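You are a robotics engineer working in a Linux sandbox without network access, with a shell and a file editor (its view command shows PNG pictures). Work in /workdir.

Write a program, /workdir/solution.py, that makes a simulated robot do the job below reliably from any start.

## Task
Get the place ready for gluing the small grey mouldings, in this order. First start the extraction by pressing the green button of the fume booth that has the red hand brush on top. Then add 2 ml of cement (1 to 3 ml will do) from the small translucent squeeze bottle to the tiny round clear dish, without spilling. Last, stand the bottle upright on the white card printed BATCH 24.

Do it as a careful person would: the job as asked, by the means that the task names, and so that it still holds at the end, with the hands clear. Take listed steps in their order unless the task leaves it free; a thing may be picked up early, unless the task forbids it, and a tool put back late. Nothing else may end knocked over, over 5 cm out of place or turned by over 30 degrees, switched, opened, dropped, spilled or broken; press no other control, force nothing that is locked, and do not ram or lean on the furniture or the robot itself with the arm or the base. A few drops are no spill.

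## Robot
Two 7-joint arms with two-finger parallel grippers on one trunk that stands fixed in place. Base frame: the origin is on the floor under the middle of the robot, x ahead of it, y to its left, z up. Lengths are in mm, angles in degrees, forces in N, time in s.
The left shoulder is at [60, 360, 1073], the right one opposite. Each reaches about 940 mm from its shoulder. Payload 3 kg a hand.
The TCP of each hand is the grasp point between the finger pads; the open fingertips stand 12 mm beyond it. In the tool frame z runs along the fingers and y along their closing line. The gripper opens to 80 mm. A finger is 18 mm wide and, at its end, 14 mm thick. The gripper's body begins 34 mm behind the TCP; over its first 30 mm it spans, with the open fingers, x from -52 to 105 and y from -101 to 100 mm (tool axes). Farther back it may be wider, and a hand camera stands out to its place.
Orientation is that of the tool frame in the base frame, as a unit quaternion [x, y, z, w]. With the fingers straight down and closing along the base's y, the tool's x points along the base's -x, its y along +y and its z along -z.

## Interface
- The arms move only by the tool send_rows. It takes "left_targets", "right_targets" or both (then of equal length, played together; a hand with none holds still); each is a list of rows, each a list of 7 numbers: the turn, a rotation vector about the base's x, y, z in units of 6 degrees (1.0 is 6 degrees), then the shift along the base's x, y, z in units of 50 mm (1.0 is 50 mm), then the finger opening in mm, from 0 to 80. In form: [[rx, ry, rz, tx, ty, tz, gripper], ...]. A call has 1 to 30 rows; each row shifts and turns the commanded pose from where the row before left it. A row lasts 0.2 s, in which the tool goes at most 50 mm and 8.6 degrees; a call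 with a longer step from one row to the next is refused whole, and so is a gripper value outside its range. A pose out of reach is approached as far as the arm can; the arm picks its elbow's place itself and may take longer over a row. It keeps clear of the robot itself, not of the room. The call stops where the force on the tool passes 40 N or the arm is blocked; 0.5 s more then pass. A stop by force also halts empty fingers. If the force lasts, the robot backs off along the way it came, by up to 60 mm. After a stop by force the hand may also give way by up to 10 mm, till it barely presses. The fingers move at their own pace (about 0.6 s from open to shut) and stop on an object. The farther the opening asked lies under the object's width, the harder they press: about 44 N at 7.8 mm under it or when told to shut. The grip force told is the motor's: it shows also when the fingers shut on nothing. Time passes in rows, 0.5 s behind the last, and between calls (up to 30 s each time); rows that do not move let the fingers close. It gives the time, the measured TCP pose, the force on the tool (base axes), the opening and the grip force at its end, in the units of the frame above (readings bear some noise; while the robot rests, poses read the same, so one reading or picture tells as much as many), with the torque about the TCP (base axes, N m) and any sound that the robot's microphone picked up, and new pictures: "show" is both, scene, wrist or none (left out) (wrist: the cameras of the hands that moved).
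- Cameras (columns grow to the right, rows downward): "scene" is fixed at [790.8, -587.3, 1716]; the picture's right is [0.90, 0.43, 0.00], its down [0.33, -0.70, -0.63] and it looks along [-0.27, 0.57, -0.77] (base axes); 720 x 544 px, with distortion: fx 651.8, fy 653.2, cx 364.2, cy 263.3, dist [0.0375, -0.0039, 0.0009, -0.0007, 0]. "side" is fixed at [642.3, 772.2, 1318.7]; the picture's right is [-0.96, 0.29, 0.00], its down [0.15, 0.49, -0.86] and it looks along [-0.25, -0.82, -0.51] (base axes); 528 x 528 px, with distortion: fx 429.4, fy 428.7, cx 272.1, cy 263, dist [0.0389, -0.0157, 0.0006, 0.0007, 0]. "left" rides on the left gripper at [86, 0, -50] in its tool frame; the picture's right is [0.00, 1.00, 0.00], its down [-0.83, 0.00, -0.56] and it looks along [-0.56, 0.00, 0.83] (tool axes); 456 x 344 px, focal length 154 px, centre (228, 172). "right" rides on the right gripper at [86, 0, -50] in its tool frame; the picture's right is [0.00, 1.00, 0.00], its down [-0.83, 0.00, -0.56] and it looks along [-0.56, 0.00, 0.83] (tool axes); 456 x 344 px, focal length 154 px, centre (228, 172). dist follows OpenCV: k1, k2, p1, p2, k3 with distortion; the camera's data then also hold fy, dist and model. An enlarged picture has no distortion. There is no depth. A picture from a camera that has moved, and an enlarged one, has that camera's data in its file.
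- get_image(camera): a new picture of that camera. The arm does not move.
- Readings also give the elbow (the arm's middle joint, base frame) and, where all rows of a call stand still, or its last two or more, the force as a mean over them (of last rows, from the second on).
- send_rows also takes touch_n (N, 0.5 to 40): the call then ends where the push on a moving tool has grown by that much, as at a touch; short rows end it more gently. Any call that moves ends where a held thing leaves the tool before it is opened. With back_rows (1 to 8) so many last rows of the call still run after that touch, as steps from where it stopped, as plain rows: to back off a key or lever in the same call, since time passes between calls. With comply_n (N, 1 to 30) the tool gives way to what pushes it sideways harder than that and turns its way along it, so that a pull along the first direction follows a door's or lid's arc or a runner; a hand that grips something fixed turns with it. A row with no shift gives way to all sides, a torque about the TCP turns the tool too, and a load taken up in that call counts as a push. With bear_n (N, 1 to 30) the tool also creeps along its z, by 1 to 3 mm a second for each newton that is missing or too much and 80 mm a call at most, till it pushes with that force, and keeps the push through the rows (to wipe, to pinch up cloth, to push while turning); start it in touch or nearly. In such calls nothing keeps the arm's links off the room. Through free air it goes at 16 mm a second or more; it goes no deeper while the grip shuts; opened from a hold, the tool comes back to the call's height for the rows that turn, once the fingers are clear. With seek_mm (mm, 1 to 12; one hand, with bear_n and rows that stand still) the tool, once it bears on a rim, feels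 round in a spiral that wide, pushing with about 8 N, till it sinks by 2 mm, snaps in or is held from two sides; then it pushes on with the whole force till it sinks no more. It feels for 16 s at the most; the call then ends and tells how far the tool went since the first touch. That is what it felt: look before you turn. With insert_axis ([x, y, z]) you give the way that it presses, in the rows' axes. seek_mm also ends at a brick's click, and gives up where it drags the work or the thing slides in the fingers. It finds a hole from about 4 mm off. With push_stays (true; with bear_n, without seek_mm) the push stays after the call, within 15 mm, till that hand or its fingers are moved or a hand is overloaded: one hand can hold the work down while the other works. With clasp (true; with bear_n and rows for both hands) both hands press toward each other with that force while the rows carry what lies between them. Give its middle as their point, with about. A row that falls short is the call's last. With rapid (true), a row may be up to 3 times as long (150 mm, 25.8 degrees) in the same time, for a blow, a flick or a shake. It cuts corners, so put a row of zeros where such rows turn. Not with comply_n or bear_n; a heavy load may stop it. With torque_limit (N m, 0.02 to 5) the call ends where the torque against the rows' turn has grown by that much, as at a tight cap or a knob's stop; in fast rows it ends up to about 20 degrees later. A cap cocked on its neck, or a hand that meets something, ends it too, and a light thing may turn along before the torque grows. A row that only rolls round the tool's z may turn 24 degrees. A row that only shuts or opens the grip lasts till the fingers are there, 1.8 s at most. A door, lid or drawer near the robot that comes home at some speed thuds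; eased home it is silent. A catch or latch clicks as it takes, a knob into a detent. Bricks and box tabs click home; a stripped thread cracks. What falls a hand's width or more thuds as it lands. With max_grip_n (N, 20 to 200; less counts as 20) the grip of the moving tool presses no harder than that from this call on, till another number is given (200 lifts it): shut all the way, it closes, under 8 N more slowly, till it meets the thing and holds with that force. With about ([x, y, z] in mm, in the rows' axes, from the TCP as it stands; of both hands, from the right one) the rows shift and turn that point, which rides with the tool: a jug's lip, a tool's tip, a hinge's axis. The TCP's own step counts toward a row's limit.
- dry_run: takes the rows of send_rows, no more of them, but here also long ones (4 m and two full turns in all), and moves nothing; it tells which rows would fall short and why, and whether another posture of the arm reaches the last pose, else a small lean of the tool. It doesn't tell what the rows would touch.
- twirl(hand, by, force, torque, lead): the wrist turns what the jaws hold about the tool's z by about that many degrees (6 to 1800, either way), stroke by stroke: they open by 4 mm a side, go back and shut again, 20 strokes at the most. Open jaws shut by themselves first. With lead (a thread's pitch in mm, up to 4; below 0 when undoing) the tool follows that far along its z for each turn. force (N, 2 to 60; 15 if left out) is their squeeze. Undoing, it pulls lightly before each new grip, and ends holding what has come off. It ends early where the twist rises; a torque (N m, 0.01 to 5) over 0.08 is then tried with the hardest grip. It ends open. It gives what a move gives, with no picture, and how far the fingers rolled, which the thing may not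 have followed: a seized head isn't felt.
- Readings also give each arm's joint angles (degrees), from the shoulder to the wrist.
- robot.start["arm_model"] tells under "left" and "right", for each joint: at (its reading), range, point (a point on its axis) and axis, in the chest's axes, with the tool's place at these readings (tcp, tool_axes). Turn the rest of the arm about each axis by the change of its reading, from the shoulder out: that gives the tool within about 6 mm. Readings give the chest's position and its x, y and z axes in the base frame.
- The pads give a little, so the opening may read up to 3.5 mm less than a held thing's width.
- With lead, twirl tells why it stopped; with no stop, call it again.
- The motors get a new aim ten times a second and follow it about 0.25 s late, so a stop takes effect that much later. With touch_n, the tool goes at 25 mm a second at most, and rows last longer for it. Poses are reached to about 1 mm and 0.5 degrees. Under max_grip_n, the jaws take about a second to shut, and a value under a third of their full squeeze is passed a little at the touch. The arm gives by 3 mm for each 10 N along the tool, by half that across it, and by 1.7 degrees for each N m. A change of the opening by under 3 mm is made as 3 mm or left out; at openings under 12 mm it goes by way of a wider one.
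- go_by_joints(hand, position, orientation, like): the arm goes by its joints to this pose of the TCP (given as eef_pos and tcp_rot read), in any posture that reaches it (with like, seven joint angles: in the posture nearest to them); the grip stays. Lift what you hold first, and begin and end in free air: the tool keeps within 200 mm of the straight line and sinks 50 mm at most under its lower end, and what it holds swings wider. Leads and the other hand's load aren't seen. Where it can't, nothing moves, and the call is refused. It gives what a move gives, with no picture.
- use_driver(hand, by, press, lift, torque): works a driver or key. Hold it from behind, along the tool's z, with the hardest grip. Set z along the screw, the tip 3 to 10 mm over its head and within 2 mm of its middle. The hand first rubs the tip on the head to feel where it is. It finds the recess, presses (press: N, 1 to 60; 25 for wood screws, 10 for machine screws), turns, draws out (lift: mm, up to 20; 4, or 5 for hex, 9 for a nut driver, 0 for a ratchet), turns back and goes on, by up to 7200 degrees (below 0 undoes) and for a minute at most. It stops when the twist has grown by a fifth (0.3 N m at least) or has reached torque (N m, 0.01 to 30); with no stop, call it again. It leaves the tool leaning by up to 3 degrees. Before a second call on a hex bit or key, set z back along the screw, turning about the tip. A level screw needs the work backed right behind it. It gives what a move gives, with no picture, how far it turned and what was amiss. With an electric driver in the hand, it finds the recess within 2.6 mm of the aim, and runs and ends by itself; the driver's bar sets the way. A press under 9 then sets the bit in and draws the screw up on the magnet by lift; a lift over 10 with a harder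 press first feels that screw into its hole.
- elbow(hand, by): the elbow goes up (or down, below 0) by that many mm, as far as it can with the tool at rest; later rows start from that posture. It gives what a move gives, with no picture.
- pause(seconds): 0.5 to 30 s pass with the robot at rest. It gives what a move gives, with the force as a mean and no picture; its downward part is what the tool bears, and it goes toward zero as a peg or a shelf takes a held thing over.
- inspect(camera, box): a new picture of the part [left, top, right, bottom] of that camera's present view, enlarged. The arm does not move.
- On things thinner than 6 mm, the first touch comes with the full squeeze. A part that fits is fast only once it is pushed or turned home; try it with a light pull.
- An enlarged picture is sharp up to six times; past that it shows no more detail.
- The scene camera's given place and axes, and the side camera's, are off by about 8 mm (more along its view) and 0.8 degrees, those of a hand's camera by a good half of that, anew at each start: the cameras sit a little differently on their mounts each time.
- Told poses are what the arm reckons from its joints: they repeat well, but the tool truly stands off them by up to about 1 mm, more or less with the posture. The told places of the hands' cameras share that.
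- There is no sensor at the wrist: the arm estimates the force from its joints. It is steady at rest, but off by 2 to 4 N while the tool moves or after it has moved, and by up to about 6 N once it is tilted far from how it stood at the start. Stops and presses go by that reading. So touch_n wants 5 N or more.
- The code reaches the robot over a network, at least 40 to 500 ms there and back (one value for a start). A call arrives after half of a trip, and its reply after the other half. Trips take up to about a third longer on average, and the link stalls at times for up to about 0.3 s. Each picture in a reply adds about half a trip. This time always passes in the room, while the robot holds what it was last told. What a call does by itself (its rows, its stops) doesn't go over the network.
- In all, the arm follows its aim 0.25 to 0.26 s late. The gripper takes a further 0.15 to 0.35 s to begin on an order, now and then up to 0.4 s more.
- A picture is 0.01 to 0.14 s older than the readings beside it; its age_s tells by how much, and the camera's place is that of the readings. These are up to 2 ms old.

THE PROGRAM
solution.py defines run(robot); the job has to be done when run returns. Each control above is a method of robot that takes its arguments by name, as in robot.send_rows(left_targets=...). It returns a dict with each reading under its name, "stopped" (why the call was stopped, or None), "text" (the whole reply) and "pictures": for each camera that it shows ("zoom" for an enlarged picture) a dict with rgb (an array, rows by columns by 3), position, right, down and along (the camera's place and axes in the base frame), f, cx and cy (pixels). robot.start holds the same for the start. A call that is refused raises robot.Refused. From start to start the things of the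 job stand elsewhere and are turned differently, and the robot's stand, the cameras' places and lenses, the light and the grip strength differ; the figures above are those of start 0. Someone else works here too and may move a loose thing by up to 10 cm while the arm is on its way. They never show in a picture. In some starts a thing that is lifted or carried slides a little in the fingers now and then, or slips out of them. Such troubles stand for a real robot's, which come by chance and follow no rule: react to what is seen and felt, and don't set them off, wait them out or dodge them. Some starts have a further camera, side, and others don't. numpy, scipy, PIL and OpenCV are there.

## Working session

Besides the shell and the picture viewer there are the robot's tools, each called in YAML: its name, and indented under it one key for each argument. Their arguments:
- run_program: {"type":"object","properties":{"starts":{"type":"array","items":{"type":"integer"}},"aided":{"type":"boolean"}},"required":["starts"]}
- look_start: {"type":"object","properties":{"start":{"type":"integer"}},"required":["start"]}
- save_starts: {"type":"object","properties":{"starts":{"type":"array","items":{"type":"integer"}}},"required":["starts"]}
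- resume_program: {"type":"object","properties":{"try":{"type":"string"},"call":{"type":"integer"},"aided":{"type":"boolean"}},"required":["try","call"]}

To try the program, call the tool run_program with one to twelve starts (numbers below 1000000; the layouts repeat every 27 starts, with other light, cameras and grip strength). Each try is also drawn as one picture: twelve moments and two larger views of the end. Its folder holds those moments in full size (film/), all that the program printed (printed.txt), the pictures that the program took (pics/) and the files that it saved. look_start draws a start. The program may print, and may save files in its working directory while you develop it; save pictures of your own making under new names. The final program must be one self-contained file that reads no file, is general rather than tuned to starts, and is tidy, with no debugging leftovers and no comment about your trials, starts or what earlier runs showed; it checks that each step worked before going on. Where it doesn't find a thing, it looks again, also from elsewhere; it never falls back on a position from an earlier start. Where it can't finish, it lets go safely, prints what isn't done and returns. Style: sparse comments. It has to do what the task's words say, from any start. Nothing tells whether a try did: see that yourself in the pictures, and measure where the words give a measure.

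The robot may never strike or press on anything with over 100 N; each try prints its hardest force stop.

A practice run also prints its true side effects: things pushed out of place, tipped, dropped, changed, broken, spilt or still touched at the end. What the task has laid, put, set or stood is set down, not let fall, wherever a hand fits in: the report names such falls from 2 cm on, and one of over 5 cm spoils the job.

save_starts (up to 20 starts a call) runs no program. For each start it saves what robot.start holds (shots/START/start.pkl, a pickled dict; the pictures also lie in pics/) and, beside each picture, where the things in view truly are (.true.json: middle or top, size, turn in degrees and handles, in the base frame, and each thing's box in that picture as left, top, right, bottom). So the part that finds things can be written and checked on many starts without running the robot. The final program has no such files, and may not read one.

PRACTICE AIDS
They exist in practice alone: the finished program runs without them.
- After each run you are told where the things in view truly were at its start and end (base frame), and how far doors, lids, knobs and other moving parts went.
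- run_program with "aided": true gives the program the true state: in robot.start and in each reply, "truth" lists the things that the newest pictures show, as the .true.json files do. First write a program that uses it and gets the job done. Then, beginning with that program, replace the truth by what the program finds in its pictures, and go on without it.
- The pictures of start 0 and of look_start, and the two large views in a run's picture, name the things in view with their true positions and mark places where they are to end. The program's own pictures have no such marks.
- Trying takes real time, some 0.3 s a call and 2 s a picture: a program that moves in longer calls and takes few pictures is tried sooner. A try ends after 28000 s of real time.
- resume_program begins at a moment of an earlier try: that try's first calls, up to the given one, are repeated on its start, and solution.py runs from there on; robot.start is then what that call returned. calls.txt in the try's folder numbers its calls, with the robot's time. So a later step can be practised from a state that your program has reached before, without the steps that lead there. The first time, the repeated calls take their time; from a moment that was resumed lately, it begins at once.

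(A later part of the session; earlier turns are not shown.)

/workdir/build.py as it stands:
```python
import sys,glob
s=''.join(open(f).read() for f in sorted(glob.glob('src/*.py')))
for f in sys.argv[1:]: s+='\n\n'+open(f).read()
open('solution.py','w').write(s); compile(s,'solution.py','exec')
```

View /workdir/view/dose.png

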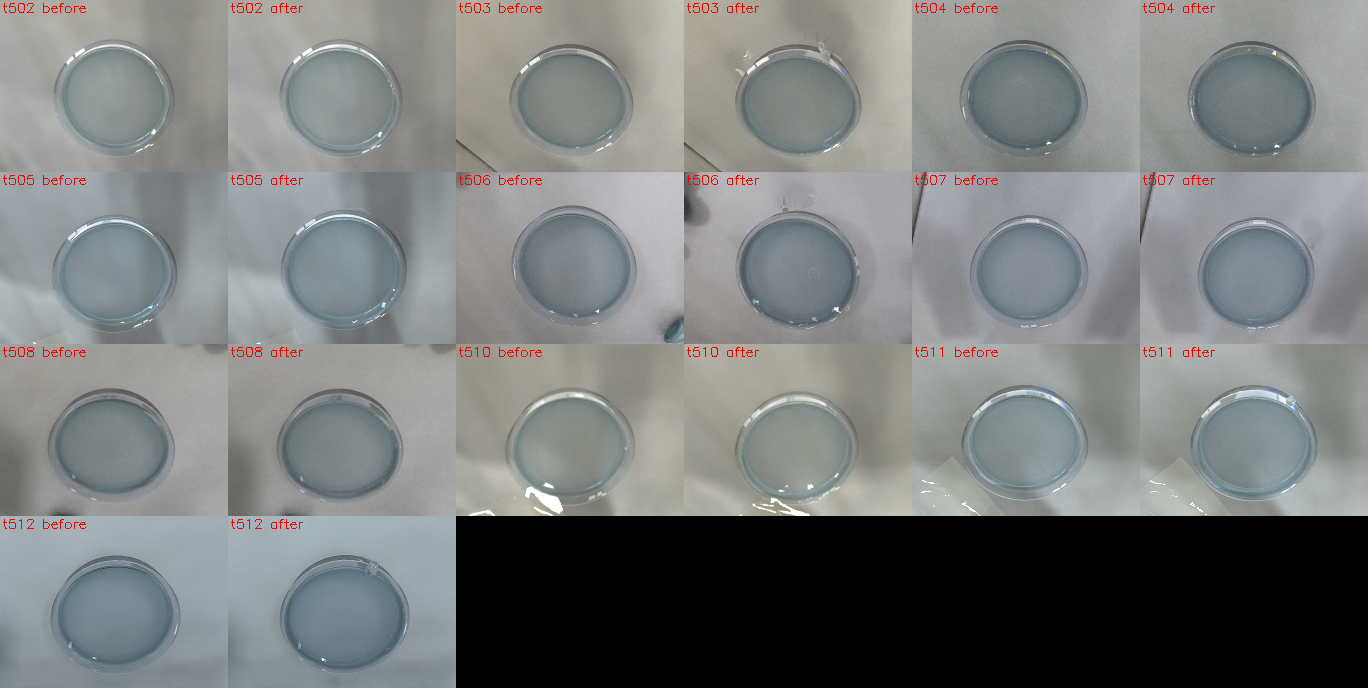

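```bash
cd /workdir && ls -d src_v10; python build.py && wc solution.py && cat solution.py | head -420
```

```text
src_v10
 1383  8055 67593 solution.py
"""Start the booth's extraction, dose cement into the dish, stand the bottle on the card."""
from collections import namedtuple
from contextlib import suppress
from functools import partial

import cv2
import numpy as np
from scipy import ndimage, signal
from scipy.spatial.transform import Rotation

# Lengths in mm, angles in degrees. A pose is (x, y, z, heading, pitch): the heading points to the
# hand camera's side, and the pitch swings the fingers from straight down toward the heading.
BENCH = 750.0
UP = np.array([0.0, 0.0, 1.0])
GOOD_MARGIN, LEAST_MARGIN = 20.0, 4.0
OPEN, SHUT = 80.0, 0.0


class Failure(Exception):
    pass


class NoWay(Failure):
    pass


class Stopped(Failure):
    pass


class Slipped(Failure):
    pass


class Slid(Failure):
    pass


def flat(heading):
    a = np.radians(heading)
    return np.stack([np.cos(a), np.sin(a), np.zeros_like(a)], -1)


def bearing(vector):
    return np.degrees(np.arctan2(vector[1], vector[0]))


def wrap(angle, period=360.0):
    return (angle + period / 2) % period - period / 2


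def on_bench(point, height=0.0):
    return np.array([point[0], point[1], BENCH + height])


def attitude(heading, pitch):
    ahead = flat(heading)
    c, s = np.cos(np.radians(pitch))[..., None], np.sin(np.radians(pitch))[..., None]
    return np.stack([c * ahead + s * UP, np.cross(ahead, UP), s * ahead - c * UP], -1)


def pose(point, heading, pitch):
    return np.array([*point, heading, pitch], float)


def gap(a, b):
    return float(np.hypot(a[0] - b[0], a[1] - b[1]))


def apart(poses, other):
    """How far poses lie from another one, with a degree counted as 2 mm."""
    off = poses - other
    return np.hypot(np.linalg.norm(off[..., :3], axis=-1), 2 * np.linalg.norm(wrap(off[..., 3:]), axis=-1))


def straight(start, goal):
    return [[(start + goal) / 2]]


class Chain:
    """Kinematics of one arm, for many postures at once."""

    def __init__(self, start, side):
        model = start["arm_model"][side]
        chest, axes = np.array(start["chest position"]), np.array(start["chest axes"])
        self.zero = np.array(model["at"])
        self.limits = np.array(model["range"])
        self.points = np.array(model["point"]) @ axes + chest
        self.axes = np.array(model["axis"]) @ axes
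        self.tcp = np.array(model["tcp"]) @ axes + chest
        self.tool = Rotation.from_matrix((np.array(model["tool_axes"]) @ axes).T).as_matrix()

    def forward(self, joints):
        turn, shift = np.tile(np.eye(3), (len(joints), 1, 1)), 0.0
        points, axes = [], []
        for point, axis, angle in zip(self.points, self.axes, np.radians(joints - self.zero).T):
            points.append(turn @ point + shift)
            axes.append(turn @ axis)
            turn = turn @ Rotation.from_rotvec(np.outer(angle, axis)).as_matrix()
            shift = points[-1] - turn @ point
        return turn @ self.tcp + shift, turn @ self.tool, np.stack(points, 1), np.stack(axes, 1)

    def track(self, joints, poses):
        """Least-motion step to the poses; gives the joints, their places and the miss in mm."""
        wanted = attitude(poses[:, 3], poses[:, 4])
        for _ in range(3):
            tcp, tool, points, axes = self.forward(joints)
            twist = Rotation.from_matrix(wanted @ tool.transpose(0, 2, 1)).as_rotvec()
            miss = np.hstack([(poses[:, :3] - tcp) / 300, twist])
            jac = np.concatenate([np.cross(axes, tcp[:, None] - points) / 300, axes], 2)
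            push = np.linalg.solve(jac.transpose(0, 2, 1) @ jac + 1e-4 * np.eye(6), miss[..., None])
            joints = joints + np.degrees(jac @ push)[..., 0]
        return joints, points, 300 * np.linalg.norm(miss, axis=1)


class Obstacles:
    """What stands about, as footprints with a top and a bottom height over the bench."""
    CELL, CORNER, SHAPE = 3.0, np.array([-300.0, -1200.0]), (530, 800)

    def __init__(self):
        self.layers = {}
        self.cells = np.moveaxis(np.indices(self.SHAPE), 0, -1) * self.CELL + self.CORNER

    def put(self, name, mask, top, bottom=-BENCH):
        self.layers.pop(name, None)
        if mask.any():
            self.layers[name] = (ndimage.distance_transform_edt(~mask) * self.CELL, top, bottom)

    def erase(self, name, mask):
        if name in self.layers:
            distance, *heights = self.layers[name]
            self.put(name, (distance == 0) & ~mask, *heights)

    def disc(self, centre, radius):
        return np.linalg.norm(self.cells - centre[:2], axis=-1) <= radius

    def index(self, points):
        index = np.rint((points[..., :2] - self.CORNER) / self.CELL).astype(int)
        return tuple(np.moveaxis(np.clip(index, 0, np.array(self.SHAPE) - 1), -1, 0))

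    def distance(self, points, names):
        return np.min([self.layers[name][0][self.index(points)] for name in names if name in self.layers], 0)

    def clearance(self, points, radii, skip=()):
        """Least gap to anything; heights are known better than outlines, so they count threefold."""
        i, j = self.index(points)
        height = points[..., 2] - BENCH
        free = 3 * (height - radii)
        for name, (distance, top, bottom) in self.layers.items():
            if name not in skip:
                over = np.maximum(height - top, bottom - height)
                apart = np.hypot(distance[i, j], np.maximum(over, 0))
                free = np.minimum(free, np.maximum(apart - radii, 3 * (over - radii)))
        return free.min(-1)


# Outline of the hand without its fingers in tool axes, as balls (x, y, z, radius).
HAND = np.array(
    [(x, y, z, 0) for x in (-32, 32) for y in range(-100, 101, 25) for z in (-36, -70, -100)]
    + [(x, y, z, 0) for x, z in ((-52, -43), (-52, -75), (101, -53), (112, -72), (78, -42))
       for y in (-24, -8, 8, 24)]
    + [(-72, y, -110, 0) for y in (-60, -30, 0, 30, 60)]
    + [(0, 0, z, 56) for z in (-140, -180, -215, -245)], float)


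class Link:
    """The robot, with its latest readings."""

    def __init__(self, robot):
        self.robot, self.state = robot, dict(robot.start)

    def call(self, control, **arguments):
        try:
            reply = getattr(self.robot, control)(**arguments)
        except self.robot.Refused as refusal:
            raise Failure(f"the robot refused a call ({refusal})") from None
        self.state.update(reply)
        return reply


class Arm:
    def __init__(self, link, side, obstacles):
        self.link, self.side, self.obstacles = link, side, obstacles
        self.chain = Chain(link.robot.start, side)
        self.shoulder = self.chain.points[0]
        self.opening, self.hold, self.stops = OPEN, None, []
        self.camera = Camera(self)

    def read(self, name):
        return np.array(self.link.state[f"{self.side}_{name}"], float)

    @property
    def tool(self):
        return Rotation.from_quat(self.read("tcp_rot")).as_matrix()

    @property
    def pose(self):
        x, y, z = self.tool.T
        return pose(self.read("eef_pos"), bearing([-y[1], y[0]]), np.degrees(np.arctan2(x[2], -z[2])))

    def outline(self, opening):
        fingers = [(x, side * (opening / 2 + y), z, 0)
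                   for x in (-10, 10) for side in (-1, 1) for y in (-6, 16) for z in (12, -15)]
        return np.vstack([HAND, fingers, *([self.hold.balls()] if self.hold else [])])

    def clearance(self, balls, poses, skip):
        points = poses[:, None, :3] + balls[:, :3] @ attitude(poses[:, 3], poses[:, 4]).transpose(0, 2, 1)
        return self.obstacles.clearance(points, balls[:, 3], skip)

    def margin(self, balls, poses, joints, points, skip):
        """Degrees to a joint's limit, or mm to an obstacle or to full stretch; little is left at an earlier stop."""
        along, (low, high) = np.linspace(0, 1, 5)[:, None], self.chain.limits.T
        forearm = points[:, None, 4] * (1 - along) + points[:, None, 3] * along
        slack = np.linalg.norm(points[:, [3, 4, 4]] - points[:, [1, 3, 1]], axis=-1) @ [1, 1, -1]
        return np.min([np.minimum(joints - low, high - joints).min(1), 2 * slack, self.clearance(balls, poses, skip),
                       self.obstacles.clearance(forearm, 72.0, skip),
                       *(LEAST_MARGIN + 1 + apart(poses, stop) / 6 for stop in self.stops)], 0)

    def rate(self, balls, routes, skip, skip_from):
        """The worst margin on each route; from a tight spot, the first bit of the way may be as tight."""
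        here, joints = self.pose, self.read("joint angles")[None]
        relief = max(LEAST_MARGIN + 2 - self.margin(balls, here[None], joints, self.chain.forward(joints)[2], ())[0], 0)
        at, joints = np.tile(here, (len(routes), 1)), np.tile(joints, (len(routes), 1))
        worst = np.full(len(routes), GOOD_MARGIN)
        for leg, goal in enumerate(routes.transpose(1, 0, 2)):
            steps = int(np.max(np.abs(goal - at) / [15, 15, 15, 6, 6])) + 1
            for share in np.arange(1, steps + 1) / steps:
                live = worst > 0
                if not live.any():
                    return worst
                now = (at + share * (goal - at))[live]
                moved, points, miss = self.chain.track(joints[live], now)
                margin = self.margin(balls, now, moved, points, skip if leg >= skip_from else ())
                margin += relief * np.maximum(1 - apart(now, here) / 60, 0)
                worst[live] = np.min([worst[live], margin, 30 - 10 * miss, 40 - np.abs(moved - joints[live]).max(1)], 0)
                joints[live] = moved
            at = goal
        return worst

    def choose(self, plans, bonus=0.0, leads=None, skip=(), opening=OPEN):
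        """The best of the plans (lists of poses) as (its index, the way there, its poses)."""
        here, balls, routes, indices = self.pose, self.outline(opening), [], []
        for index, plan in enumerate(np.array(plans, float)):
            if self.clearance(balls, plan, skip).min() <= LEAST_MARGIN:
                continue
            for turns in (-720, -360, 0, 360, 720):
                turned = plan + [0, 0, 0, turns, 0]
                if abs(turned[0, 3] - here[3]) <= 270:
                    for lead in (leads or self.free_leads)(here, turned[0]):
                        routes.append([*lead, *turned])
                        indices.append(index)
        if not routes:
            raise NoWay("there is no room for the hand")
        routes, count = np.array(routes), len(lead)
        margins = self.rate(balls, routes, skip, count + 1)
        steps = np.abs(np.diff(routes, axis=1, prepend=np.tile(here, (len(routes), 1, 1))))
        effort = (steps / [150, 150, 150, 60, 60]).sum((1, 2))
        merit = margins - 0.6 * effort + np.broadcast_to(bonus, len(plans))[indices]
        best = np.argmax(np.where(margins > LEAST_MARGIN, merit, -np.inf))
        if margins[best] <= LEAST_MARGIN:
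            raise NoWay("no safe way for the arm was found")
        return indices[best], routes[best, :count + 1], routes[best, count + 1:]

    def free_leads(self, start, goal):
        """Ways through free air: straight, over the top, drawn in a little, or by way of an easy posture."""
        def raised(p, height=200, pitched=1.0, inward=0.0):
            shift = inward * flat(bearing(self.shoulder - p[:3]))
            return pose([p[0], p[1], max(p[2], BENCH + height)] + shift, p[3], pitched * p[4])
        middle = (start + goal) / 2
        easy = pose(on_bench(self.shoulder, 330) + 420 * flat(bearing(middle[:3] - self.shoulder)), middle[3], 0)
        return [[start, start, goal],
                [raised(start), raised(middle), raised(goal)],
                [raised(start), raised(middle, 280, 0), raised(goal)],
                [raised(start, 200, 0.8, 80), raised(middle, 280, 0, 80), raised(goal)],
                [raised(start), easy, raised(goal)]]

    def reach(self, poses, **options):
        """Go to the best one of the poses."""
        for _ in range(3):
            with suppress(Stopped):
                return self.go(self.choose([[p] for p in poses], **options)[1])
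        raise NoWay("the arm was stopped on every way")

    def send(self, rows, shut_from=None, **options):
        rows = np.c_[rows, np.full(len(rows), self.opening)]
        if shut_from is not None:
            rows[shut_from:, 6] = self.opening = SHUT
        reply = self.link.call("send_rows", **{f"{self.side}_targets": rows.tolist()}, **options)
        if "left the tool" in (reply["stopped"] or ""):
            raise Slipped("the bottle slipped out of the fingers")
        if reply["stopped"] and "touch_n" not in options:
            raise Stopped(f"the arm was stopped ({reply['stopped']})")
        return reply

    def follow(self, path, **options):
        """Pass through the poses, one a row."""
        tools = np.concatenate([self.tool[None], attitude(path[:, 3], path[:, 4])])
        turns = Rotation.from_matrix(tools[1:] @ tools[:-1].transpose(0, 2, 1)).as_rotvec(degrees=True)
        shifts = np.diff(path[:, :3], axis=0, prepend=self.read("eef_pos")[None])
        rows, parts = np.hstack([turns / 6, shifts / 50]), int(np.linalg.norm(turns[0]) / 8) + 1
        reply = self.send(np.vstack([rows[:1] / parts] * parts + [rows[1:]]), **options)
        twist = np.degrees(Rotation.from_matrix(self.tool @ tools[-1].T).magnitude())
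        if not reply["stopped"] and (np.linalg.norm(self.read("eef_pos") - path[-1, :3]) > 7 or twist > 3):
            raise Stopped("the arm fell short of its aim")
        return reply

    def path(self, route, step, turn):
        """Poses from here along the route, so many mm and degrees apart at most."""
        at, path = self.pose, []
        route = np.array(route, float)
        route[:, 3] -= 360 * round((route[0, 3] - at[3]) / 360)
        for goal in route:
            count = int(np.ceil(max(np.linalg.norm((goal - at)[:3]) / step, np.hypot(*(goal - at)[3:]) / turn) - 0.01))
            path += [at + (goal - at) * k / count for k in range(1, count + 1)]
            at = goal
        return np.array(path or [at])

    def go(self, route, step=40.0, turn=7.0, **options):
        start, path = self.pose, self.path(route, step, turn)
        try:
            for part in np.array_split(path, -(-len(path) // 27)):
                reply = self.follow(part, **options)
                if reply["stopped"]:
                    break
        except Stopped:
            self.back_off(np.vstack([start, path]))
            raise
        return reply

    def back_off(self, path):
        """Note where the arm was stopped, and go back a little along the path."""
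        self.stops.append(self.pose)
        distances = apart(path, self.pose)
        last = max(np.argmin(distances), 1)
        first = max(np.flatnonzero(distances[:last] > 40), default=0)
        with suppress(Stopped):
            self.follow(self.path(path[first:last][::-1], 25, 6)[:27])

    def fingers(self, opening, rows=4, **options):
        self.opening = opening
        self.send(np.zeros((rows, 6)), **options)
        return float(self.read("grip_force"))


class View:
    """A hand camera's picture, with the camera's corrected place and axes."""

    def __init__(self, rgb, f, centre, position, axes):
        self.rgb, self.f, self.centre, self.position, self.axes = rgb, f, centre, position, axes
        self.hide_hand = True

    def reframed(self, origin, frame, hide_hand=True):
        """The same view in a world where the frame stands on the bench."""
        view = View(self.rgb, self.f, self.centre, (self.position - origin) @ frame + BENCH * UP, self.axes @ frame)
        view.hide_hand = hide_hand
        return view

    def project(self, points):
        local = (points - self.position) @ self.axes.T
        return self.centre + self.f * local[..., :2] / np.maximum(local[..., 2:], 1e-3)

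    def ray(self, pixels):
        local = (np.asarray(pixels, float) - self.centre) / self.f
        ray = local @ self.axes[:2] + self.axes[2]
        return ray / np.linalg.norm(ray, axis=-1, keepdims=True)

    def hit(self, pixels, z):
        ray = self.ray(pixels)
        return self.position + ray * (z - self.position[2]) / ray[..., 2:]

    def sample(self, points):
        """The colours at a grid of points, and which of them are in view and clear of the hand."""
        pixels = self.project(points).astype(np.float32)
        inside = np.all((pixels > 0) & (pixels < np.array(self.rgb.shape[1::-1]) - 1), -1)
        spacings = np.linalg.norm(np.diff(pixels, axis=1), axis=-1)[inside[:, 1:]]
        blur = np.clip(0.45 * np.median(spacings), 0.3, 6) if spacings.size else 1.0
        smooth = cv2.GaussianBlur(self.rgb.astype(np.float32), None, blur)
        colours = cv2.remap(smooth, pixels[..., 0], pixels[..., 1], cv2.INTER_LINEAR, borderMode=cv2.BORDER_REPLICATE)
        across, down = np.moveaxis((pixels - self.centre) / self.f, -1, 0)
        hand = (down > 0.25) & ((np.abs(across) > 0.28) | (down > 0.85))
        return colours, inside & ~(hand & self.hide_hand)


def slopes(colours):
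    """The colours' relative change along the grid's two axes, as one complex number a channel."""
    image = np.log(colours + 10)
    first, second = (ndimage.gaussian_filter(image, (1, 1, 0), order) for order in ((1, 0, 0), (0, 1, 0)))
    return first + 1j * second


def polygon(corners, span):
    """A filled polygon on a grid that reaches so many cells from its middle."""
    blank = np.zeros((2 * span + 1, 2 * span + 1), np.uint8)
    return cv2.fillPoly(blank, [np.int32(16 * (corners + span))], 255, cv2.LINE_AA, 4).T[..., None]


def peak(scores):
    """The highest score and its place in the grid, between the cells."""
    cell = np.unravel_index(np.argmax(scores), scores.shape)
    place = np.array(cell, float)
    for axis, line in enumerate((scores[:, cell[1]], scores[cell[0]])):
        if 0 < cell[axis] < len(line) - 1:
            before, top, after = line[cell[axis] - 1:cell[axis] + 2]
            place[axis] += 0.5 * (before - after) / min(before - 2 * top + after, -1e-9)
    return scores[cell], place


# An open finger's pad as the camera sees it: mm across and down from the TCP, square to the sight.
PAD = np.array([(39.6, -12.8), (50.5, -12.9), (54.7, 0.7), (45.9, 8.6), (38.2, 8.6), (36.9, 3.1),
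                (37.8, 1.4), (36.0, -0.8), (35.7, -4.6), (36.7, -8.5), (38.7, -9.8), (38.4, -11.2)])


def mount_shift(view, tcp, tool):
    """How far the camera sits off its told place, in tool axes, by the open pads; None if unsure."""
    step, told = 0.25, view.position
    plane = np.array([tool[:, 1], np.cross(tcp - told, tool[:, 1]) / np.linalg.norm(tcp - told)])
    middle = PAD.mean(0)
    outline = slopes(300.0 - polygon((PAD - middle) / step, 60))[..., 0]
    outline /= np.abs(outline).sum()
    offsets = (np.moveaxis(np.indices((241, 241)), 0, -1) - 120) * step
```

```bash
cd /workdir && cp solution.py solution_v10_clean.py && sed -n 420,900p solution.py
```

```text
    offsets = (np.moveaxis(np.indices((241, 241)), 0, -1) - 120) * step
    for _ in range(4):
        seen, scores = [], []
        for side in ([-1, 1], [1, 1]):
            edges = slopes(view.sample(tcp + (middle + offsets) * side @ plane)[0]).mean(-1)
            edges /= np.abs(edges) + 0.02
            score, cell = peak(signal.correlate(edges, outline, "same", "fft").real)
            seen.append((middle + (cell - 120) * step) * side)
            scores.append(score)
        scale = (seen[1][0] - seen[0][0]) / (2 * middle[0])
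        view.position = tcp + middle[1] * plane[1] - (tcp + np.mean(seen, 0) @ plane - view.position) / scale
    shift = (view.position - told) @ tool
    sure = min(scores) > 0.3 and abs(seen[0][1] - seen[1][1]) < 2.5 and np.linalg.norm(shift) < 25
    return shift if sure else None


class Camera:
    def __init__(self, arm):
        self.arm = arm
        self.whole = arm.link.robot.start["pictures"][arm.side]
        self.offset = (self.whole["position"] - arm.read("eef_pos")) @ arm.tool
        self.axes = np.array([self.whole[k] for k in ("right", "down", "along")]) @ arm.tool

    def view(self, picture):
        tool, centre = self.arm.tool, np.array([picture["cx"], picture["cy"]]) - 0.5
        position = self.arm.read("eef_pos") + tool @ self.offset
        return View(picture["rgb"], picture["f"], centre, position, self.axes @ tool.T)

    def calibrate(self):
        """Correct the camera's place on the hand, if the open pads stand out from what is behind them."""
        tcp, tool = self.arm.read("eef_pos"), self.arm.tool
        shift = mount_shift(self.look([tcp - 75 * tool[:, 1], tcp + 75 * tool[:, 1]]), tcp, tool)
        if shift is not None:
            self.offset = self.offset + shift
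        return shift is not None

    def enlarge(self, box):
        box = [int(round(v)) for v in box]
        return self.view(self.arm.link.call("inspect", camera=self.arm.side, box=box)["pictures"]["zoom"])

    def look(self, points=None):
        """A picture: the whole view, or the part round the points, enlarged."""
        side = self.arm.side
        if points is None:
            return self.view(self.arm.link.call("get_image", camera=side)["pictures"][side])
        size = np.array(self.whole["rgb"].shape[1::-1])
        pixels = np.clip(self.view(self.whole).project(np.asarray(points)), 0, size)
        low, high = pixels.min(0), pixels.max(0)
        half = size / 2 * np.clip(np.max((high - low) / size), 1 / 6, 1)
        middle = np.clip((low + high) / 2, half, size - half)
        return self.enlarge([*(middle - half), *(middle + half)])

    def panorama(self):
        """The view ahead of the fingers, put together from four threefold enlargements."""
        whole = self.view(self.whole)
        width, height = np.array(whole.rgb.shape[1::-1]) / 3
        size = int(6 * width - 24), int(6 * height - 24)
        f, centre = 3 * whole.f, 3 * (whole.centre - [width / 2 + 4, 1])
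        canvas = np.zeros((*size[::-1], 3), np.float32)
        for top in (0, height - 4):
            for left in (width / 2 + 2, 3 * width / 2 - 2):
                tile = self.enlarge([left, top, left + width, top + height])
                warp = np.c_[np.eye(2) * f / tile.f, centre - tile.centre * f / tile.f]
                part = cv2.warpAffine(tile.rgb + np.float32(1), warp, size, flags=cv2.INTER_CUBIC)
                filled = ndimage.binary_erosion(part.any(2), iterations=4, border_value=1)
                shared = filled & canvas.any(2)
                gain = np.median(canvas[shared] / np.maximum(part[shared], 1), 0) if shared.any() else 1.0
                canvas[filled] = part[filled] * gain
        canvas *= 150 / np.median(canvas)
        return View(np.clip(canvas, 0, 255).astype(np.uint8), f, centre, whole.position, whole.axes)

    def stance(self, target, distance, heading, pitch, lean=17.0):
        """The pose that has the target that far from the camera, so many degrees off the tool's z."""
        sight = attitude(heading, pitch - lean)[:, 2]
        return pose(target - distance * sight - attitude(heading, pitch) @ self.offset, heading, pitch)


def around(centre, reach, low=0.0, high=0.0):
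    """Points that bound an upright cylinder on the bench."""
    ring = on_bench(centre) + reach * flat(np.arange(0.0, 360.0, 30.0))
    return np.vstack([ring + low * UP, ring + high * UP])


# The booth, measured from its green button's face: ahead into the booth, to the left, over the bench.
BOOTH_FRONT, BOOTH_TOP, BOOTH_LINTEL = 8.0, 315.0, 240.0
BOOTH_SPAN, BOOTH_MOUTH = (-52.0, 665.0), (62.0, 636.0)
BENCH_MIDDLE = (-300.0, 450.0)
STATIONS = (((-390, 540), (-220, 370)), ((-250, 620), (-400, 330)), ((-170, 500), (-420, 720), (-300, 200)))
BUTTON_HEIGHT, BUTTON_RADIUS, BUTTON_DEPTH, STOP_ABOVE = 148.0, 14.0, 7.0, 87.0

# Round things as (height, radius) circles.
BOTTLE_RADIUS, BOTTLE_BORE, BOTTLE_SHOULDER, BOTTLE_TIP = 21.0, 20.1, 48.0, 83.0
BOTTLE_RINGS = ((1.5, BOTTLE_RADIUS), (BOTTLE_SHOULDER, BOTTLE_RADIUS), (68.5, 9.8), (BOTTLE_TIP, 2.75))
BOTTLE_PROFILE = np.array([(0, 18), (3, 21), (48, 21), (55, 18), (61.5, 9.8), (68.5, 9.8), (68.5, 4), (83, 2.75)])
NOZZLE_RADII = (1.6, 2.6)
DISH_RADIUS, DISH_BORE, DISH_TOP = 17.0, 15.2, 7.0
DISH_RINGS = ((DISH_TOP, DISH_RADIUS), (4.0, DISH_BORE))
CARD_SIZE, CARD_TOP = np.array([127.0, 76.0]), 2.0


def tints(colours):
    """Masks of the strongly red, green, blue and yellow parts."""
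    hue, strength, value = np.moveaxis(cv2.cvtColor(colours.astype(np.float32), cv2.COLOR_RGB2HSV), -1, 0)
    ranges = {"red": (0, 20, 0.5), "green": (150, 26, 0.45), "blue": (218, 20, 0.55), "yellow": (54, 14, 0.55)}
    return {name: (np.abs(wrap(hue - middle)) < width) & (strength > least) & (value > 30)
            for name, (middle, width, least) in ranges.items()}


def blobs(mask):
    _, _, stats, centres = cv2.connectedComponentsWithStats(mask.astype(np.uint8))
    return list(zip(centres[1:], stats[1:, cv2.CC_STAT_AREA]))


def hulls(mask, least):
    """The convex hulls of the mask's parts that have at least so many cells."""
    filled = np.zeros(mask.shape, np.uint8)
    for outline in cv2.findContours(mask.astype(np.uint8), cv2.RETR_EXTERNAL, cv2.CHAIN_APPROX_NONE)[0]:
        if cv2.contourArea(outline) >= least:
            cv2.fillConvexPoly(filled, cv2.convexHull(outline), 1)
    return filled > 0


def find_buttons(view):
    """The green buttons that have a red one above them."""
    masks, found = tints(view.rgb), []
    for pixel, area in blobs(masks["green"]):
        point = view.hit(pixel, BENCH + BUTTON_HEIGHT)
        depth = (point - view.position) @ view.axes[2]
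        if depth < 50 or not 0.3 < area * (depth / view.f / BUTTON_RADIUS) ** 2 / np.pi < 2.5:
            continue
        above = view.project(point + STOP_ABOVE * UP)
        if any(np.linalg.norm(red - above) < 25 * view.f / depth and 0.4 < size / area < 8
               for red, size in blobs(masks["red"])):
            found.append(point)
    return found


def room_heading(views, near):
    """Of the four ways in which the furniture's level edges run, the one nearest a heading."""
    headings, votes = near + np.arange(-45, 45, 0.1), 0.0
    for view in views:
        masks = tints(view.rgb)
        loose = ndimage.binary_dilation(masks["blue"] | masks["yellow"], iterations=int(view.f / 30))
        lines = cv2.createLineSegmentDetector().detect(cv2.cvtColor(view.rgb, cv2.COLOR_RGB2GRAY))[0].reshape(-1, 2, 2)
        ends = view.ray(lines[~ndimage.map_coordinates(loose, lines.mean(1).T[::-1], order=0)])
        normals = np.cross(ends[:, 0], ends[:, 1])
        lengths = np.linalg.norm(normals[:, :2], axis=1)
        off = wrap(headings[:, None] - bearing(normals.T), 90)
        votes = votes + np.exp(-0.5 * off ** 2) @ (lengths * (lengths > 0.05))
    return headings[np.argmax(votes)]


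def level_grid(centre, reach, step, height=0.0):
    count = int(reach / step)
    offsets = (np.moveaxis(np.indices((2 * count + 1, 2 * count + 1)), 0, -1) - count) * step
    return on_bench(centre, height) + np.pad(offsets, ((0, 0), (0, 0), (0, 1)))


def mouldings(colours, seen, step):
    """Where the mouldings, which are greener than the bench, hide what is behind them."""
    green = np.log(colours[..., 1] + 10) - np.log(colours[..., 0] + 10)
    light = colours.mean(-1)
    bench = np.median(green[seen & (light >= np.median(light[seen]))])
    mask = ndimage.gaussian_filter(green - bench, 0.5 / step) > 0.15
    return ndimage.binary_dilation(mask, iterations=max(1, round(1 / step)))


def ring_scores(view, points, radius, in_heap):
    """For each point of a level grid, how well edges follow a circle round it (1 at best)."""
    step = np.linalg.norm(points[0, 1] - points[0, 0])
    colours, seen = view.sample(points)
    if not seen.any():
        return np.zeros(seen.shape)
    bare = ~mouldings(colours, seen, step) if in_heap else np.ones_like(seen)
    edges = (slopes(colours) ** 2).sum(-1)
    size = np.abs(edges) + 1e-12
    weight = seen * bare * size / (size + 6 * np.percentile(size[seen], 30))
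    span = int(radius / step) + 4
    x, y = np.indices((2 * span + 1, 2 * span + 1)) - span
    band = np.exp(-0.5 * ((np.hypot(x, y) - radius / step) / 0.8) ** 2)
    band /= band.sum()
    radial = np.exp(-2j * np.arctan2(y, x))
    scores = np.mean([signal.fftconvolve(weight * (edges / size) ** n, band * radial ** n, "same").real
                      for n in range(1, 7 if in_heap else 4)], 0)
    return scores / np.maximum(1 - signal.fftconvolve(1.0 - bare, band, "same"), 0.45)


def round_scores(rings, view, centre, reach, step, in_heap=False):
    return np.mean([ring_scores(view, level_grid(centre, reach, step, height), radius, in_heap)
                    for height, radius in rings], 0)


def outline_scores(edges, corners, step, period):
    """For each cell, how well edges face into an outline round it: (best score, its turn)."""
    span = int(np.linalg.norm(corners, axis=1).max() / step) + 5
    best, turns = np.full(edges.shape, -1.0), np.zeros(edges.shape)
    for turn in np.arange(0.0, period, 2.5):
        turned = corners @ np.array([flat(turn), flat(turn + 90)])[:, :2]
        outline = slopes(polygon(turned / step, span) + 1e3)[..., 0]
        scores = signal.correlate(edges, outline / np.abs(outline).sum(), "same", "fft").real
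        turns[scores > best] = turn
        best = np.maximum(best, scores)
    return best, turns


def card_scores(view, centre, reach, step):
    """How well a bright rectangle of the card's size, with dark print on it, lies round each point."""
    colours, seen = view.sample(level_grid(centre, reach, step, CARD_TOP))
    edges = slopes(colours).mean(-1)
    corners = CARD_SIZE / 2 * np.array([(1, 1), (-1, 1), (-1, -1), (1, -1)])
    scores, _ = outline_scores(seen * edges / (np.abs(edges) + 0.02), corners, step, 180)
    grey = colours.mean(-1)
    ink = grey < 0.75 * ndimage.grey_closing(grey, int(9 / step) + 1)
    return scores * (ndimage.uniform_filter(1.0 * ink, int(CARD_SIZE[1] / step)) > 0.005)


def fallen_fit(view, centre, reach, step):
    """How well a lying bottle's bluish outline fits with its foot at each point, and its heading there."""
    colours, seen = view.sample(level_grid(centre, reach, step, BOTTLE_RADIUS))
    edges = slopes(colours) @ [-1.0, 0.0, 1.0]
    corners = np.vstack([BOTTLE_PROFILE, BOTTLE_PROFILE[::-1] * [1, -1]])
    return outline_scores(seen * edges / (np.abs(edges) + 0.006), corners, step, 360)


def best_place(scorer, view, centre, reach, step):
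    score, cell = peak(scorer(view, centre, reach, step))
    return score, level_grid(centre, reach, step)[0, 0] + [*(cell * step), 0]


def resting(point, tilt):
    """The middle of the foot of a tilted bottle whose rim rests at the point's height."""
    return point + BOTTLE_RADIUS * np.sin(np.radians(tilt)) * UP


def leaning_fit(view, near):
    """How well a bottle fits that leans on something near a point, and the place under its middle."""
    fits = []
    for tilt in (5, 10, 15):
        for heading in np.linspace(0, 360, tilt + 1, endpoint=False):
            foot, frame = resting(near, tilt), Rotation.from_rotvec(tilt * flat(heading), degrees=True).as_matrix()
            score, place = best_place(KINDS["bottle"].scorer, view.reframed(foot, frame), np.zeros(2), 46, 0.4)
            fits.append((score, on_bench(foot + frame @ [*place[:2], BOTTLE_TIP / 2])))
    return max(fits, key=lambda fit: fit[0])


def find_held(view):
    """The nozzle's tip and the shoulder's middle of a bottle seen from its tip; None if there is none."""
    def circles(height, radii, centre, reach, step):
        score, place = best_place(partial(round_scores, [(height, r) for r in radii]), view, centre, reach, step)
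        return score, place + height * UP

    def nozzle(near, rises, reach, step):
        fits = [circles(near[2] - BENCH + rise, NOZZLE_RADII, near, reach, step) for rise in rises]
        return max(fits, key=lambda fit: fit[0])

    def bottle(guess):
        score, tip = nozzle(guess, np.arange(-3.5, 4, 0.5), 6, 0.08)
        roundness, shoulder = circles(tip[2] - BENCH - BOTTLE_TIP + BOTTLE_SHOULDER, [BOTTLE_BORE], tip, 38, 0.3)
        return score * roundness, (tip, shoulder)

    expected = on_bench([0, 0], BOTTLE_TIP)
    best = bottle(expected)
    if best[0] < 0.3:
        best = max(best, bottle(nozzle(expected, np.arange(-15, 10, 4), 20, 0.2)[1]), key=lambda fit: fit[0])
    return best[1] if best[0] > 0.16 else None


def wall_steps(view, centre, radius, heading, heights):
    """How steeply the red rises with the height on a round wall, about a heading."""
    wall = centre + radius * flat(heading + np.arange(-55, 55, 1.5))
    red = np.log(view.sample(wall + heights[:, None, None] * UP)[0] + 10) @ [1.0, -0.35, -0.35]
    return np.median(ndimage.gaussian_filter(red, (5, 2), (1, 0)), 1)


def fill_level(view, bottle):
    """The cement's height in the bottle, from its surface's near and far edge; None if it isn't clear."""
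    _, bottle = best_place(partial(round_scores, [(BOTTLE_TIP, r) for r in NOZZLE_RADII]), view, bottle, 6, 0.08)
    heights, away = np.arange(8.0, 38.0, 0.1), bearing(bottle - view.position)
    edges = np.array([wall_steps(view, bottle, BOTTLE_BORE, away, heights),
                      -wall_steps(view, bottle, BOTTLE_BORE, away + 180, heights)])
    both = ndimage.gaussian_filter1d(np.maximum(edges, 0), 6).prod(0)
    edges *= np.abs(heights - heights[np.argmax(both)]) < 1.4
    return heights[edges.argmax(1)].mean() if edges.max(1).min() > 0.0008 else None


def rim_centre(view, dish):
    return best_place(partial(round_scores, [(DISH_TOP, DISH_RADIUS)]), view, dish, DISH_RADIUS + 5, 0.15)[1]


def dish_level(view, dish):
    """The bluish cement's height on the dish's far wall; None if it isn't clear."""
    grid = level_grid(dish, 24, 0.5, 5.0)
    colours, seen = view.sample(grid)
    bare, radii = ~mouldings(colours, seen, 0.5), np.linalg.norm((grid - dish)[..., :2], axis=-1)
    blue = np.log(colours[..., 2] + 10) - np.log(colours[..., 0] + 10)
    inside, outside = (blue[bare & (np.abs(radii - DISH_RADIUS - off) < 2)] for off in (-4.5, 4.5))
    tint = np.median(inside) - np.median(outside) if inside.size and outside.size else 0.0
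    heights = np.arange(2.0, 10.0, 0.1)
    steps = wall_steps(view, dish, DISH_BORE, bearing(dish - view.position), heights)
    clear = tint > 0.08 and steps.max() > 0.003 and bare[radii < DISH_RADIUS].mean() > 0.93
    return heights[np.argmax(steps)] if clear else None


def clutter(view, points):
    """Where small dark things lie on the bench, among a level grid of points."""
    colours, seen = view.sample(points)
    red = colours[..., 0].astype(np.uint8)
    dark = (red < 0.76 * cv2.medianBlur(red, 61)) | tints(colours)["red"]
    return ndimage.binary_opening(dark & seen, np.ones((2, 2)))


# How to score a thing; its radius and height; the grid's step from afar and from near; the least
# score from near; how many places are worth a look.
Kind = namedtuple("Kind", "scorer radius top coarse fine least guesses")
KINDS = {"bottle": Kind(partial(round_scores, BOTTLE_RINGS), BOTTLE_RADIUS, BOTTLE_TIP, 1.0, 0.4, 0.26, 3),
         "fallen": Kind(lambda *grid: fallen_fit(*grid)[0], BOTTLE_TIP, 2 * BOTTLE_RADIUS, 2.0, 0.8, 0.53, 3),
         "card": Kind(card_scores, 74.0, CARD_TOP, 2.0, 1.0, 0.45, 2),
         "dish": Kind(partial(round_scores, DISH_RINGS, in_heap=True), DISH_RADIUS, DISH_TOP, 1.0, 0.3, 0.26, 12)}
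LEANING_LEAST = 0.32


GRIPS = ((66.0, 38.0), (63.0, 41.0))  # the hand's pitch, and the TCP's height on the bottle
CARRY, FIRM = 20.0, 20.0  # the foot's height on the way; the grip's force
LOOK_TILT, DRY_TILT, READY_TILT, WET_TILT = 38.0, 80.0, 95.5, 101.5  # cement comes from about 99 degrees on
POUR_SHORT = 11.0  # the nozzle stays so far short of the dish's middle, as the jet carries on
ML_PER_NEWTON, DISH_ML_PER_MM, BOTTLE_ML_PER_MM = 0.06, 0.73, 1.5
WETTED_ML = 0.25  # the shaken cement stands that much higher on the bottle's wall
DOSE, LEAST_DOSE = 1.75, 1.4  # a little under 2 ml, as the jet splashes out of a nearly full dish
PORTION = 0.4  # given between two checks where mouldings hide the dish's level, as they may take up room in it
HEADINGS = np.arange(0.0, 360.0, 15.0)
STANCES = [(heading, tilt) for heading in HEADINGS for tilt in (0, 5, 10, 20)]
STANCE_BONUS = [-1.5 * tilt for _, tilt in STANCES]


class Hold:
    """How the bottle sits in the hand: the pitch at which it is upright, and its foot in tool axes."""

    def __init__(self, pitch, foot, bias=None, readings=()):
        self.pitch, self.foot, self.bias, self.readings = pitch, foot, bias, readings
        self.axes = attitude(0.0, pitch)
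        self.tip = foot + BOTTLE_TIP * self.axes[2]
        self.middle = (foot + self.tip) / 2

    def pose(self, point, heading, tilt=0.0, along=0.0):
        """The hand's pose that has the bottle's axis, so far above its foot, at the point."""
        pitch = self.pitch - tilt
        return pose(point - attitude(heading, pitch) @ (self.foot + along * self.axes[2]), heading, pitch)

    def place(self, arm):
        return arm.read("eef_pos") + arm.tool @ self.foot

    def balls(self):
        ring = flat(np.arange(0.0, 360.0, 45.0))
        points = np.vstack([radius * ring + height * UP for height, radius in BOTTLE_RINGS])
        return np.c_[self.foot + points @ self.axes, np.zeros(len(points))]

    def measured(self, arm):
        """The hold as the camera shows it now; None if it shows no bottle."""
        tcp, tool = arm.read("eef_pos"), arm.tool
        view = arm.camera.look(tcp + 1.2 * self.balls()[:, :3] @ tool.T)
        found = find_held(view.reframed(self.place(arm), tool @ self.axes.T, hide_hand=False))
        if found is None:
            return None
        tip, shoulder = (self.foot + (point - BENCH * UP) @ self.axes for point in found)
        seen = np.degrees(np.arctan2(tip[0] - shoulder[0], shoulder[2] - tip[2]))
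        sight = (tip - arm.camera.offset) / np.linalg.norm(tip - arm.camera.offset)
        # A standing bottle shows the camera's bias, unless it leans; readings count once the tip has jumped.
        bias, readings = self.bias, self.readings
        if bias is None:
            bias, readings = (seen - self.pitch, ()) if abs(seen - self.pitch) < 3.5 else (0.0, (seen,))
        elif abs(np.cross(tip - self.tip, sight)[1]) > 0.45:
            readings = (seen - bias,)
        elif readings:
            readings += (seen - bias,)
        pitch = np.median(readings or self.pitch)
        return Hold(pitch, tip - BOTTLE_TIP * attitude(0.0, pitch)[2], bias, readings)

    def allows(self, other):
        """Whether open fingers that are set for this hold can take a bottle which sits like the other."""
        x, y, z = other.middle - self.middle
        return np.hypot(x, z) < 7 and abs(y) < 15 and abs(other.pitch - self.pitch) < 18

    def shift_to(self, other):
        return max(np.linalg.norm(other.foot - self.foot), np.linalg.norm(other.tip - self.tip))


class Pump:
    """Easing the grip lets air into the bottle, and shutting it drives cement out by the force's rise."""
    EASED, HIGHEST_EASED = 12.6, 14.5  # the gripper ignores a smaller stroke; a larger one overshoots the dish

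    def __init__(self, arm):
        self.arm, self.stiffness, self.width = arm, 5.5, float(arm.read("opening"))

    def ease(self):
        for tolerance in (1.9, 1.9, 2.2, 2.6, 3.0, 3.5):
            eased = self.arm.fingers(self.width - self.EASED / self.stiffness, 5)
            if self.EASED - tolerance < eased < self.HIGHEST_EASED:
                return eased
            self.stiffness *= np.clip(eased / self.EASED, 0.6, 1.5) ** 0.75
            self.arm.fingers(SHUT, 6)
        raise Slid("the grip could not be eased")


def blend(counted, measured):
    """An amount by the strokes' count and by a level; where the two differ much, the level is trusted."""
    return np.clip((counted + measured) / 2, measured - 0.4, measured + 0.4)


def grasp_route(point, heading, tilt, pitch, height):
    """Three poses up to a bottle that stands or lies with its foot at the point, and two that lift it."""
    hold, (ahead, _, down) = Hold(pitch, -height * attitude(0.0, pitch)[2]), attitude(heading, -tilt).T
    foot = resting(point, tilt)
    return ([hold.pose(foot - back * ahead - up * down, heading, tilt) for back, up in ((100, 40), (36, 22), (0, 0))]
            + [hold.pose(resting(point, left) + CARRY * UP, heading, left) for left in (tilt, tilt / 2)])


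def over_dish(hold, dish, heading, lift, tilt):
    """The nozzle over the dish; the farther the bottle is tilted, the closer it comes to the bench."""
    c, s = np.cos(np.radians(tilt)), np.sin(np.radians(tilt))
    resting_height = max(r * s + (BOTTLE_TIP - h) * c for h, r in BOTTLE_RINGS)
    height = resting_height + 3.5 + 0.3 * max(READY_TILT + 3 - tilt, 0) + lift
    return hold.pose(dish - POUR_SHORT * flat(heading) + height * UP, heading, tilt, BOTTLE_TIP)


def pour_route(hold, dish, come, heading, lift, tilts=()):
    """From upright before the dish, by a half tilt for a last look, to the nozzle over it."""
    tilts = LOOK_TILT, 55, 70, DRY_TILT, *tilts
    return [hold.pose(dish - 85 * flat(come) + CARRY * UP, come),
            hold.pose(dish - 45 * flat(come) + 99 * UP, come, LOOK_TILT, BOTTLE_TIP),
            *(over_dish(hold, dish, np.interp(tilt, (25, 75), (come, heading)), lift, tilt) for tilt in tilts)]


def set_route(hold, point, heading, tilt):
    """From before the point to just over it, and back again; a bottle that leans a little rights itself."""
    foot = resting(point, tilt)
    return [hold.pose(foot - back * flat(heading) + up * UP, heading, tilt)
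            for back, up in ((80, CARRY), (0, CARRY), (0, 5), (40, 27))]


def carry_leads(start, goal):
    """Ways with the bottle low over the bench: straight, swerving, or a little higher."""
    middle = (start + goal) / 2
    shifts = [np.zeros(3), 25 * UP] + [size * flat(a) for a in (0.0, 90.0, 180.0, 270.0) for size in (70, 150)]
    return [[middle + [*shift, 0, 0], goal] for shift in shifts]


class Job:
    def __init__(self, robot):
        self.link, self.obstacles = Link(robot), Obstacles()
        self.arms = [Arm(self.link, side, self.obstacles) for side in ("right", "left")]
        cells, shoulder = self.obstacles.cells, self.arms[1].shoulder
        trunk = (cells[..., 0] < shoulder[0] + 100) & (np.abs(cells[..., 1]) < shoulder[1] + 100)
        self.obstacles.put("robot", trunk, 390)
        self.obstacles.put("unseen", np.ones(Obstacles.SHAPE, bool), 90)
        self.arm, self.places = self.arms[0], dict.fromkeys(("bottle", "card", "dish"), np.full(3, np.inf))
        self.button, self.facing, self.clicked = None, None, False
        self.view, self.home, self.fill, self.lying, self.leaning = None, None, None, None, False
        self.pump, self.taken, self.came, self.dead_ends = None, None, None, []
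        self.tilt, self.heading, self.leaky = WET_TILT, None, []
        self.given, self.pumped, self.corrected, self.gauged = 0.0, 0.0, 0.0, True

    def rest(self, arm, turn=0.0, pitch=0.0):
        arm.reach([pose([400, np.copysign(470, arm.shoulder[1]), BENCH + 460], 180 + turn, pitch)])

    # The extraction

    def start_extraction(self):
        for arm in self.arms:
            self.calibrate(arm)
        self.find_booth()
        self.press_button()

    def calibrate(self, arm):
        for turn, pitch in ((0, -35), (30, -35), (-30, -25), (0, 0)):
            self.rest(arm, turn, pitch)
            if arm.camera.calibrate():
                return
        print(f"The {arm.side} hand's camera is used at its told place.")

    def booth_point(self, ahead, left, height=0.0):
        return on_bench(self.button + ahead * flat(self.facing) + left * flat(self.facing + 90), height)
```

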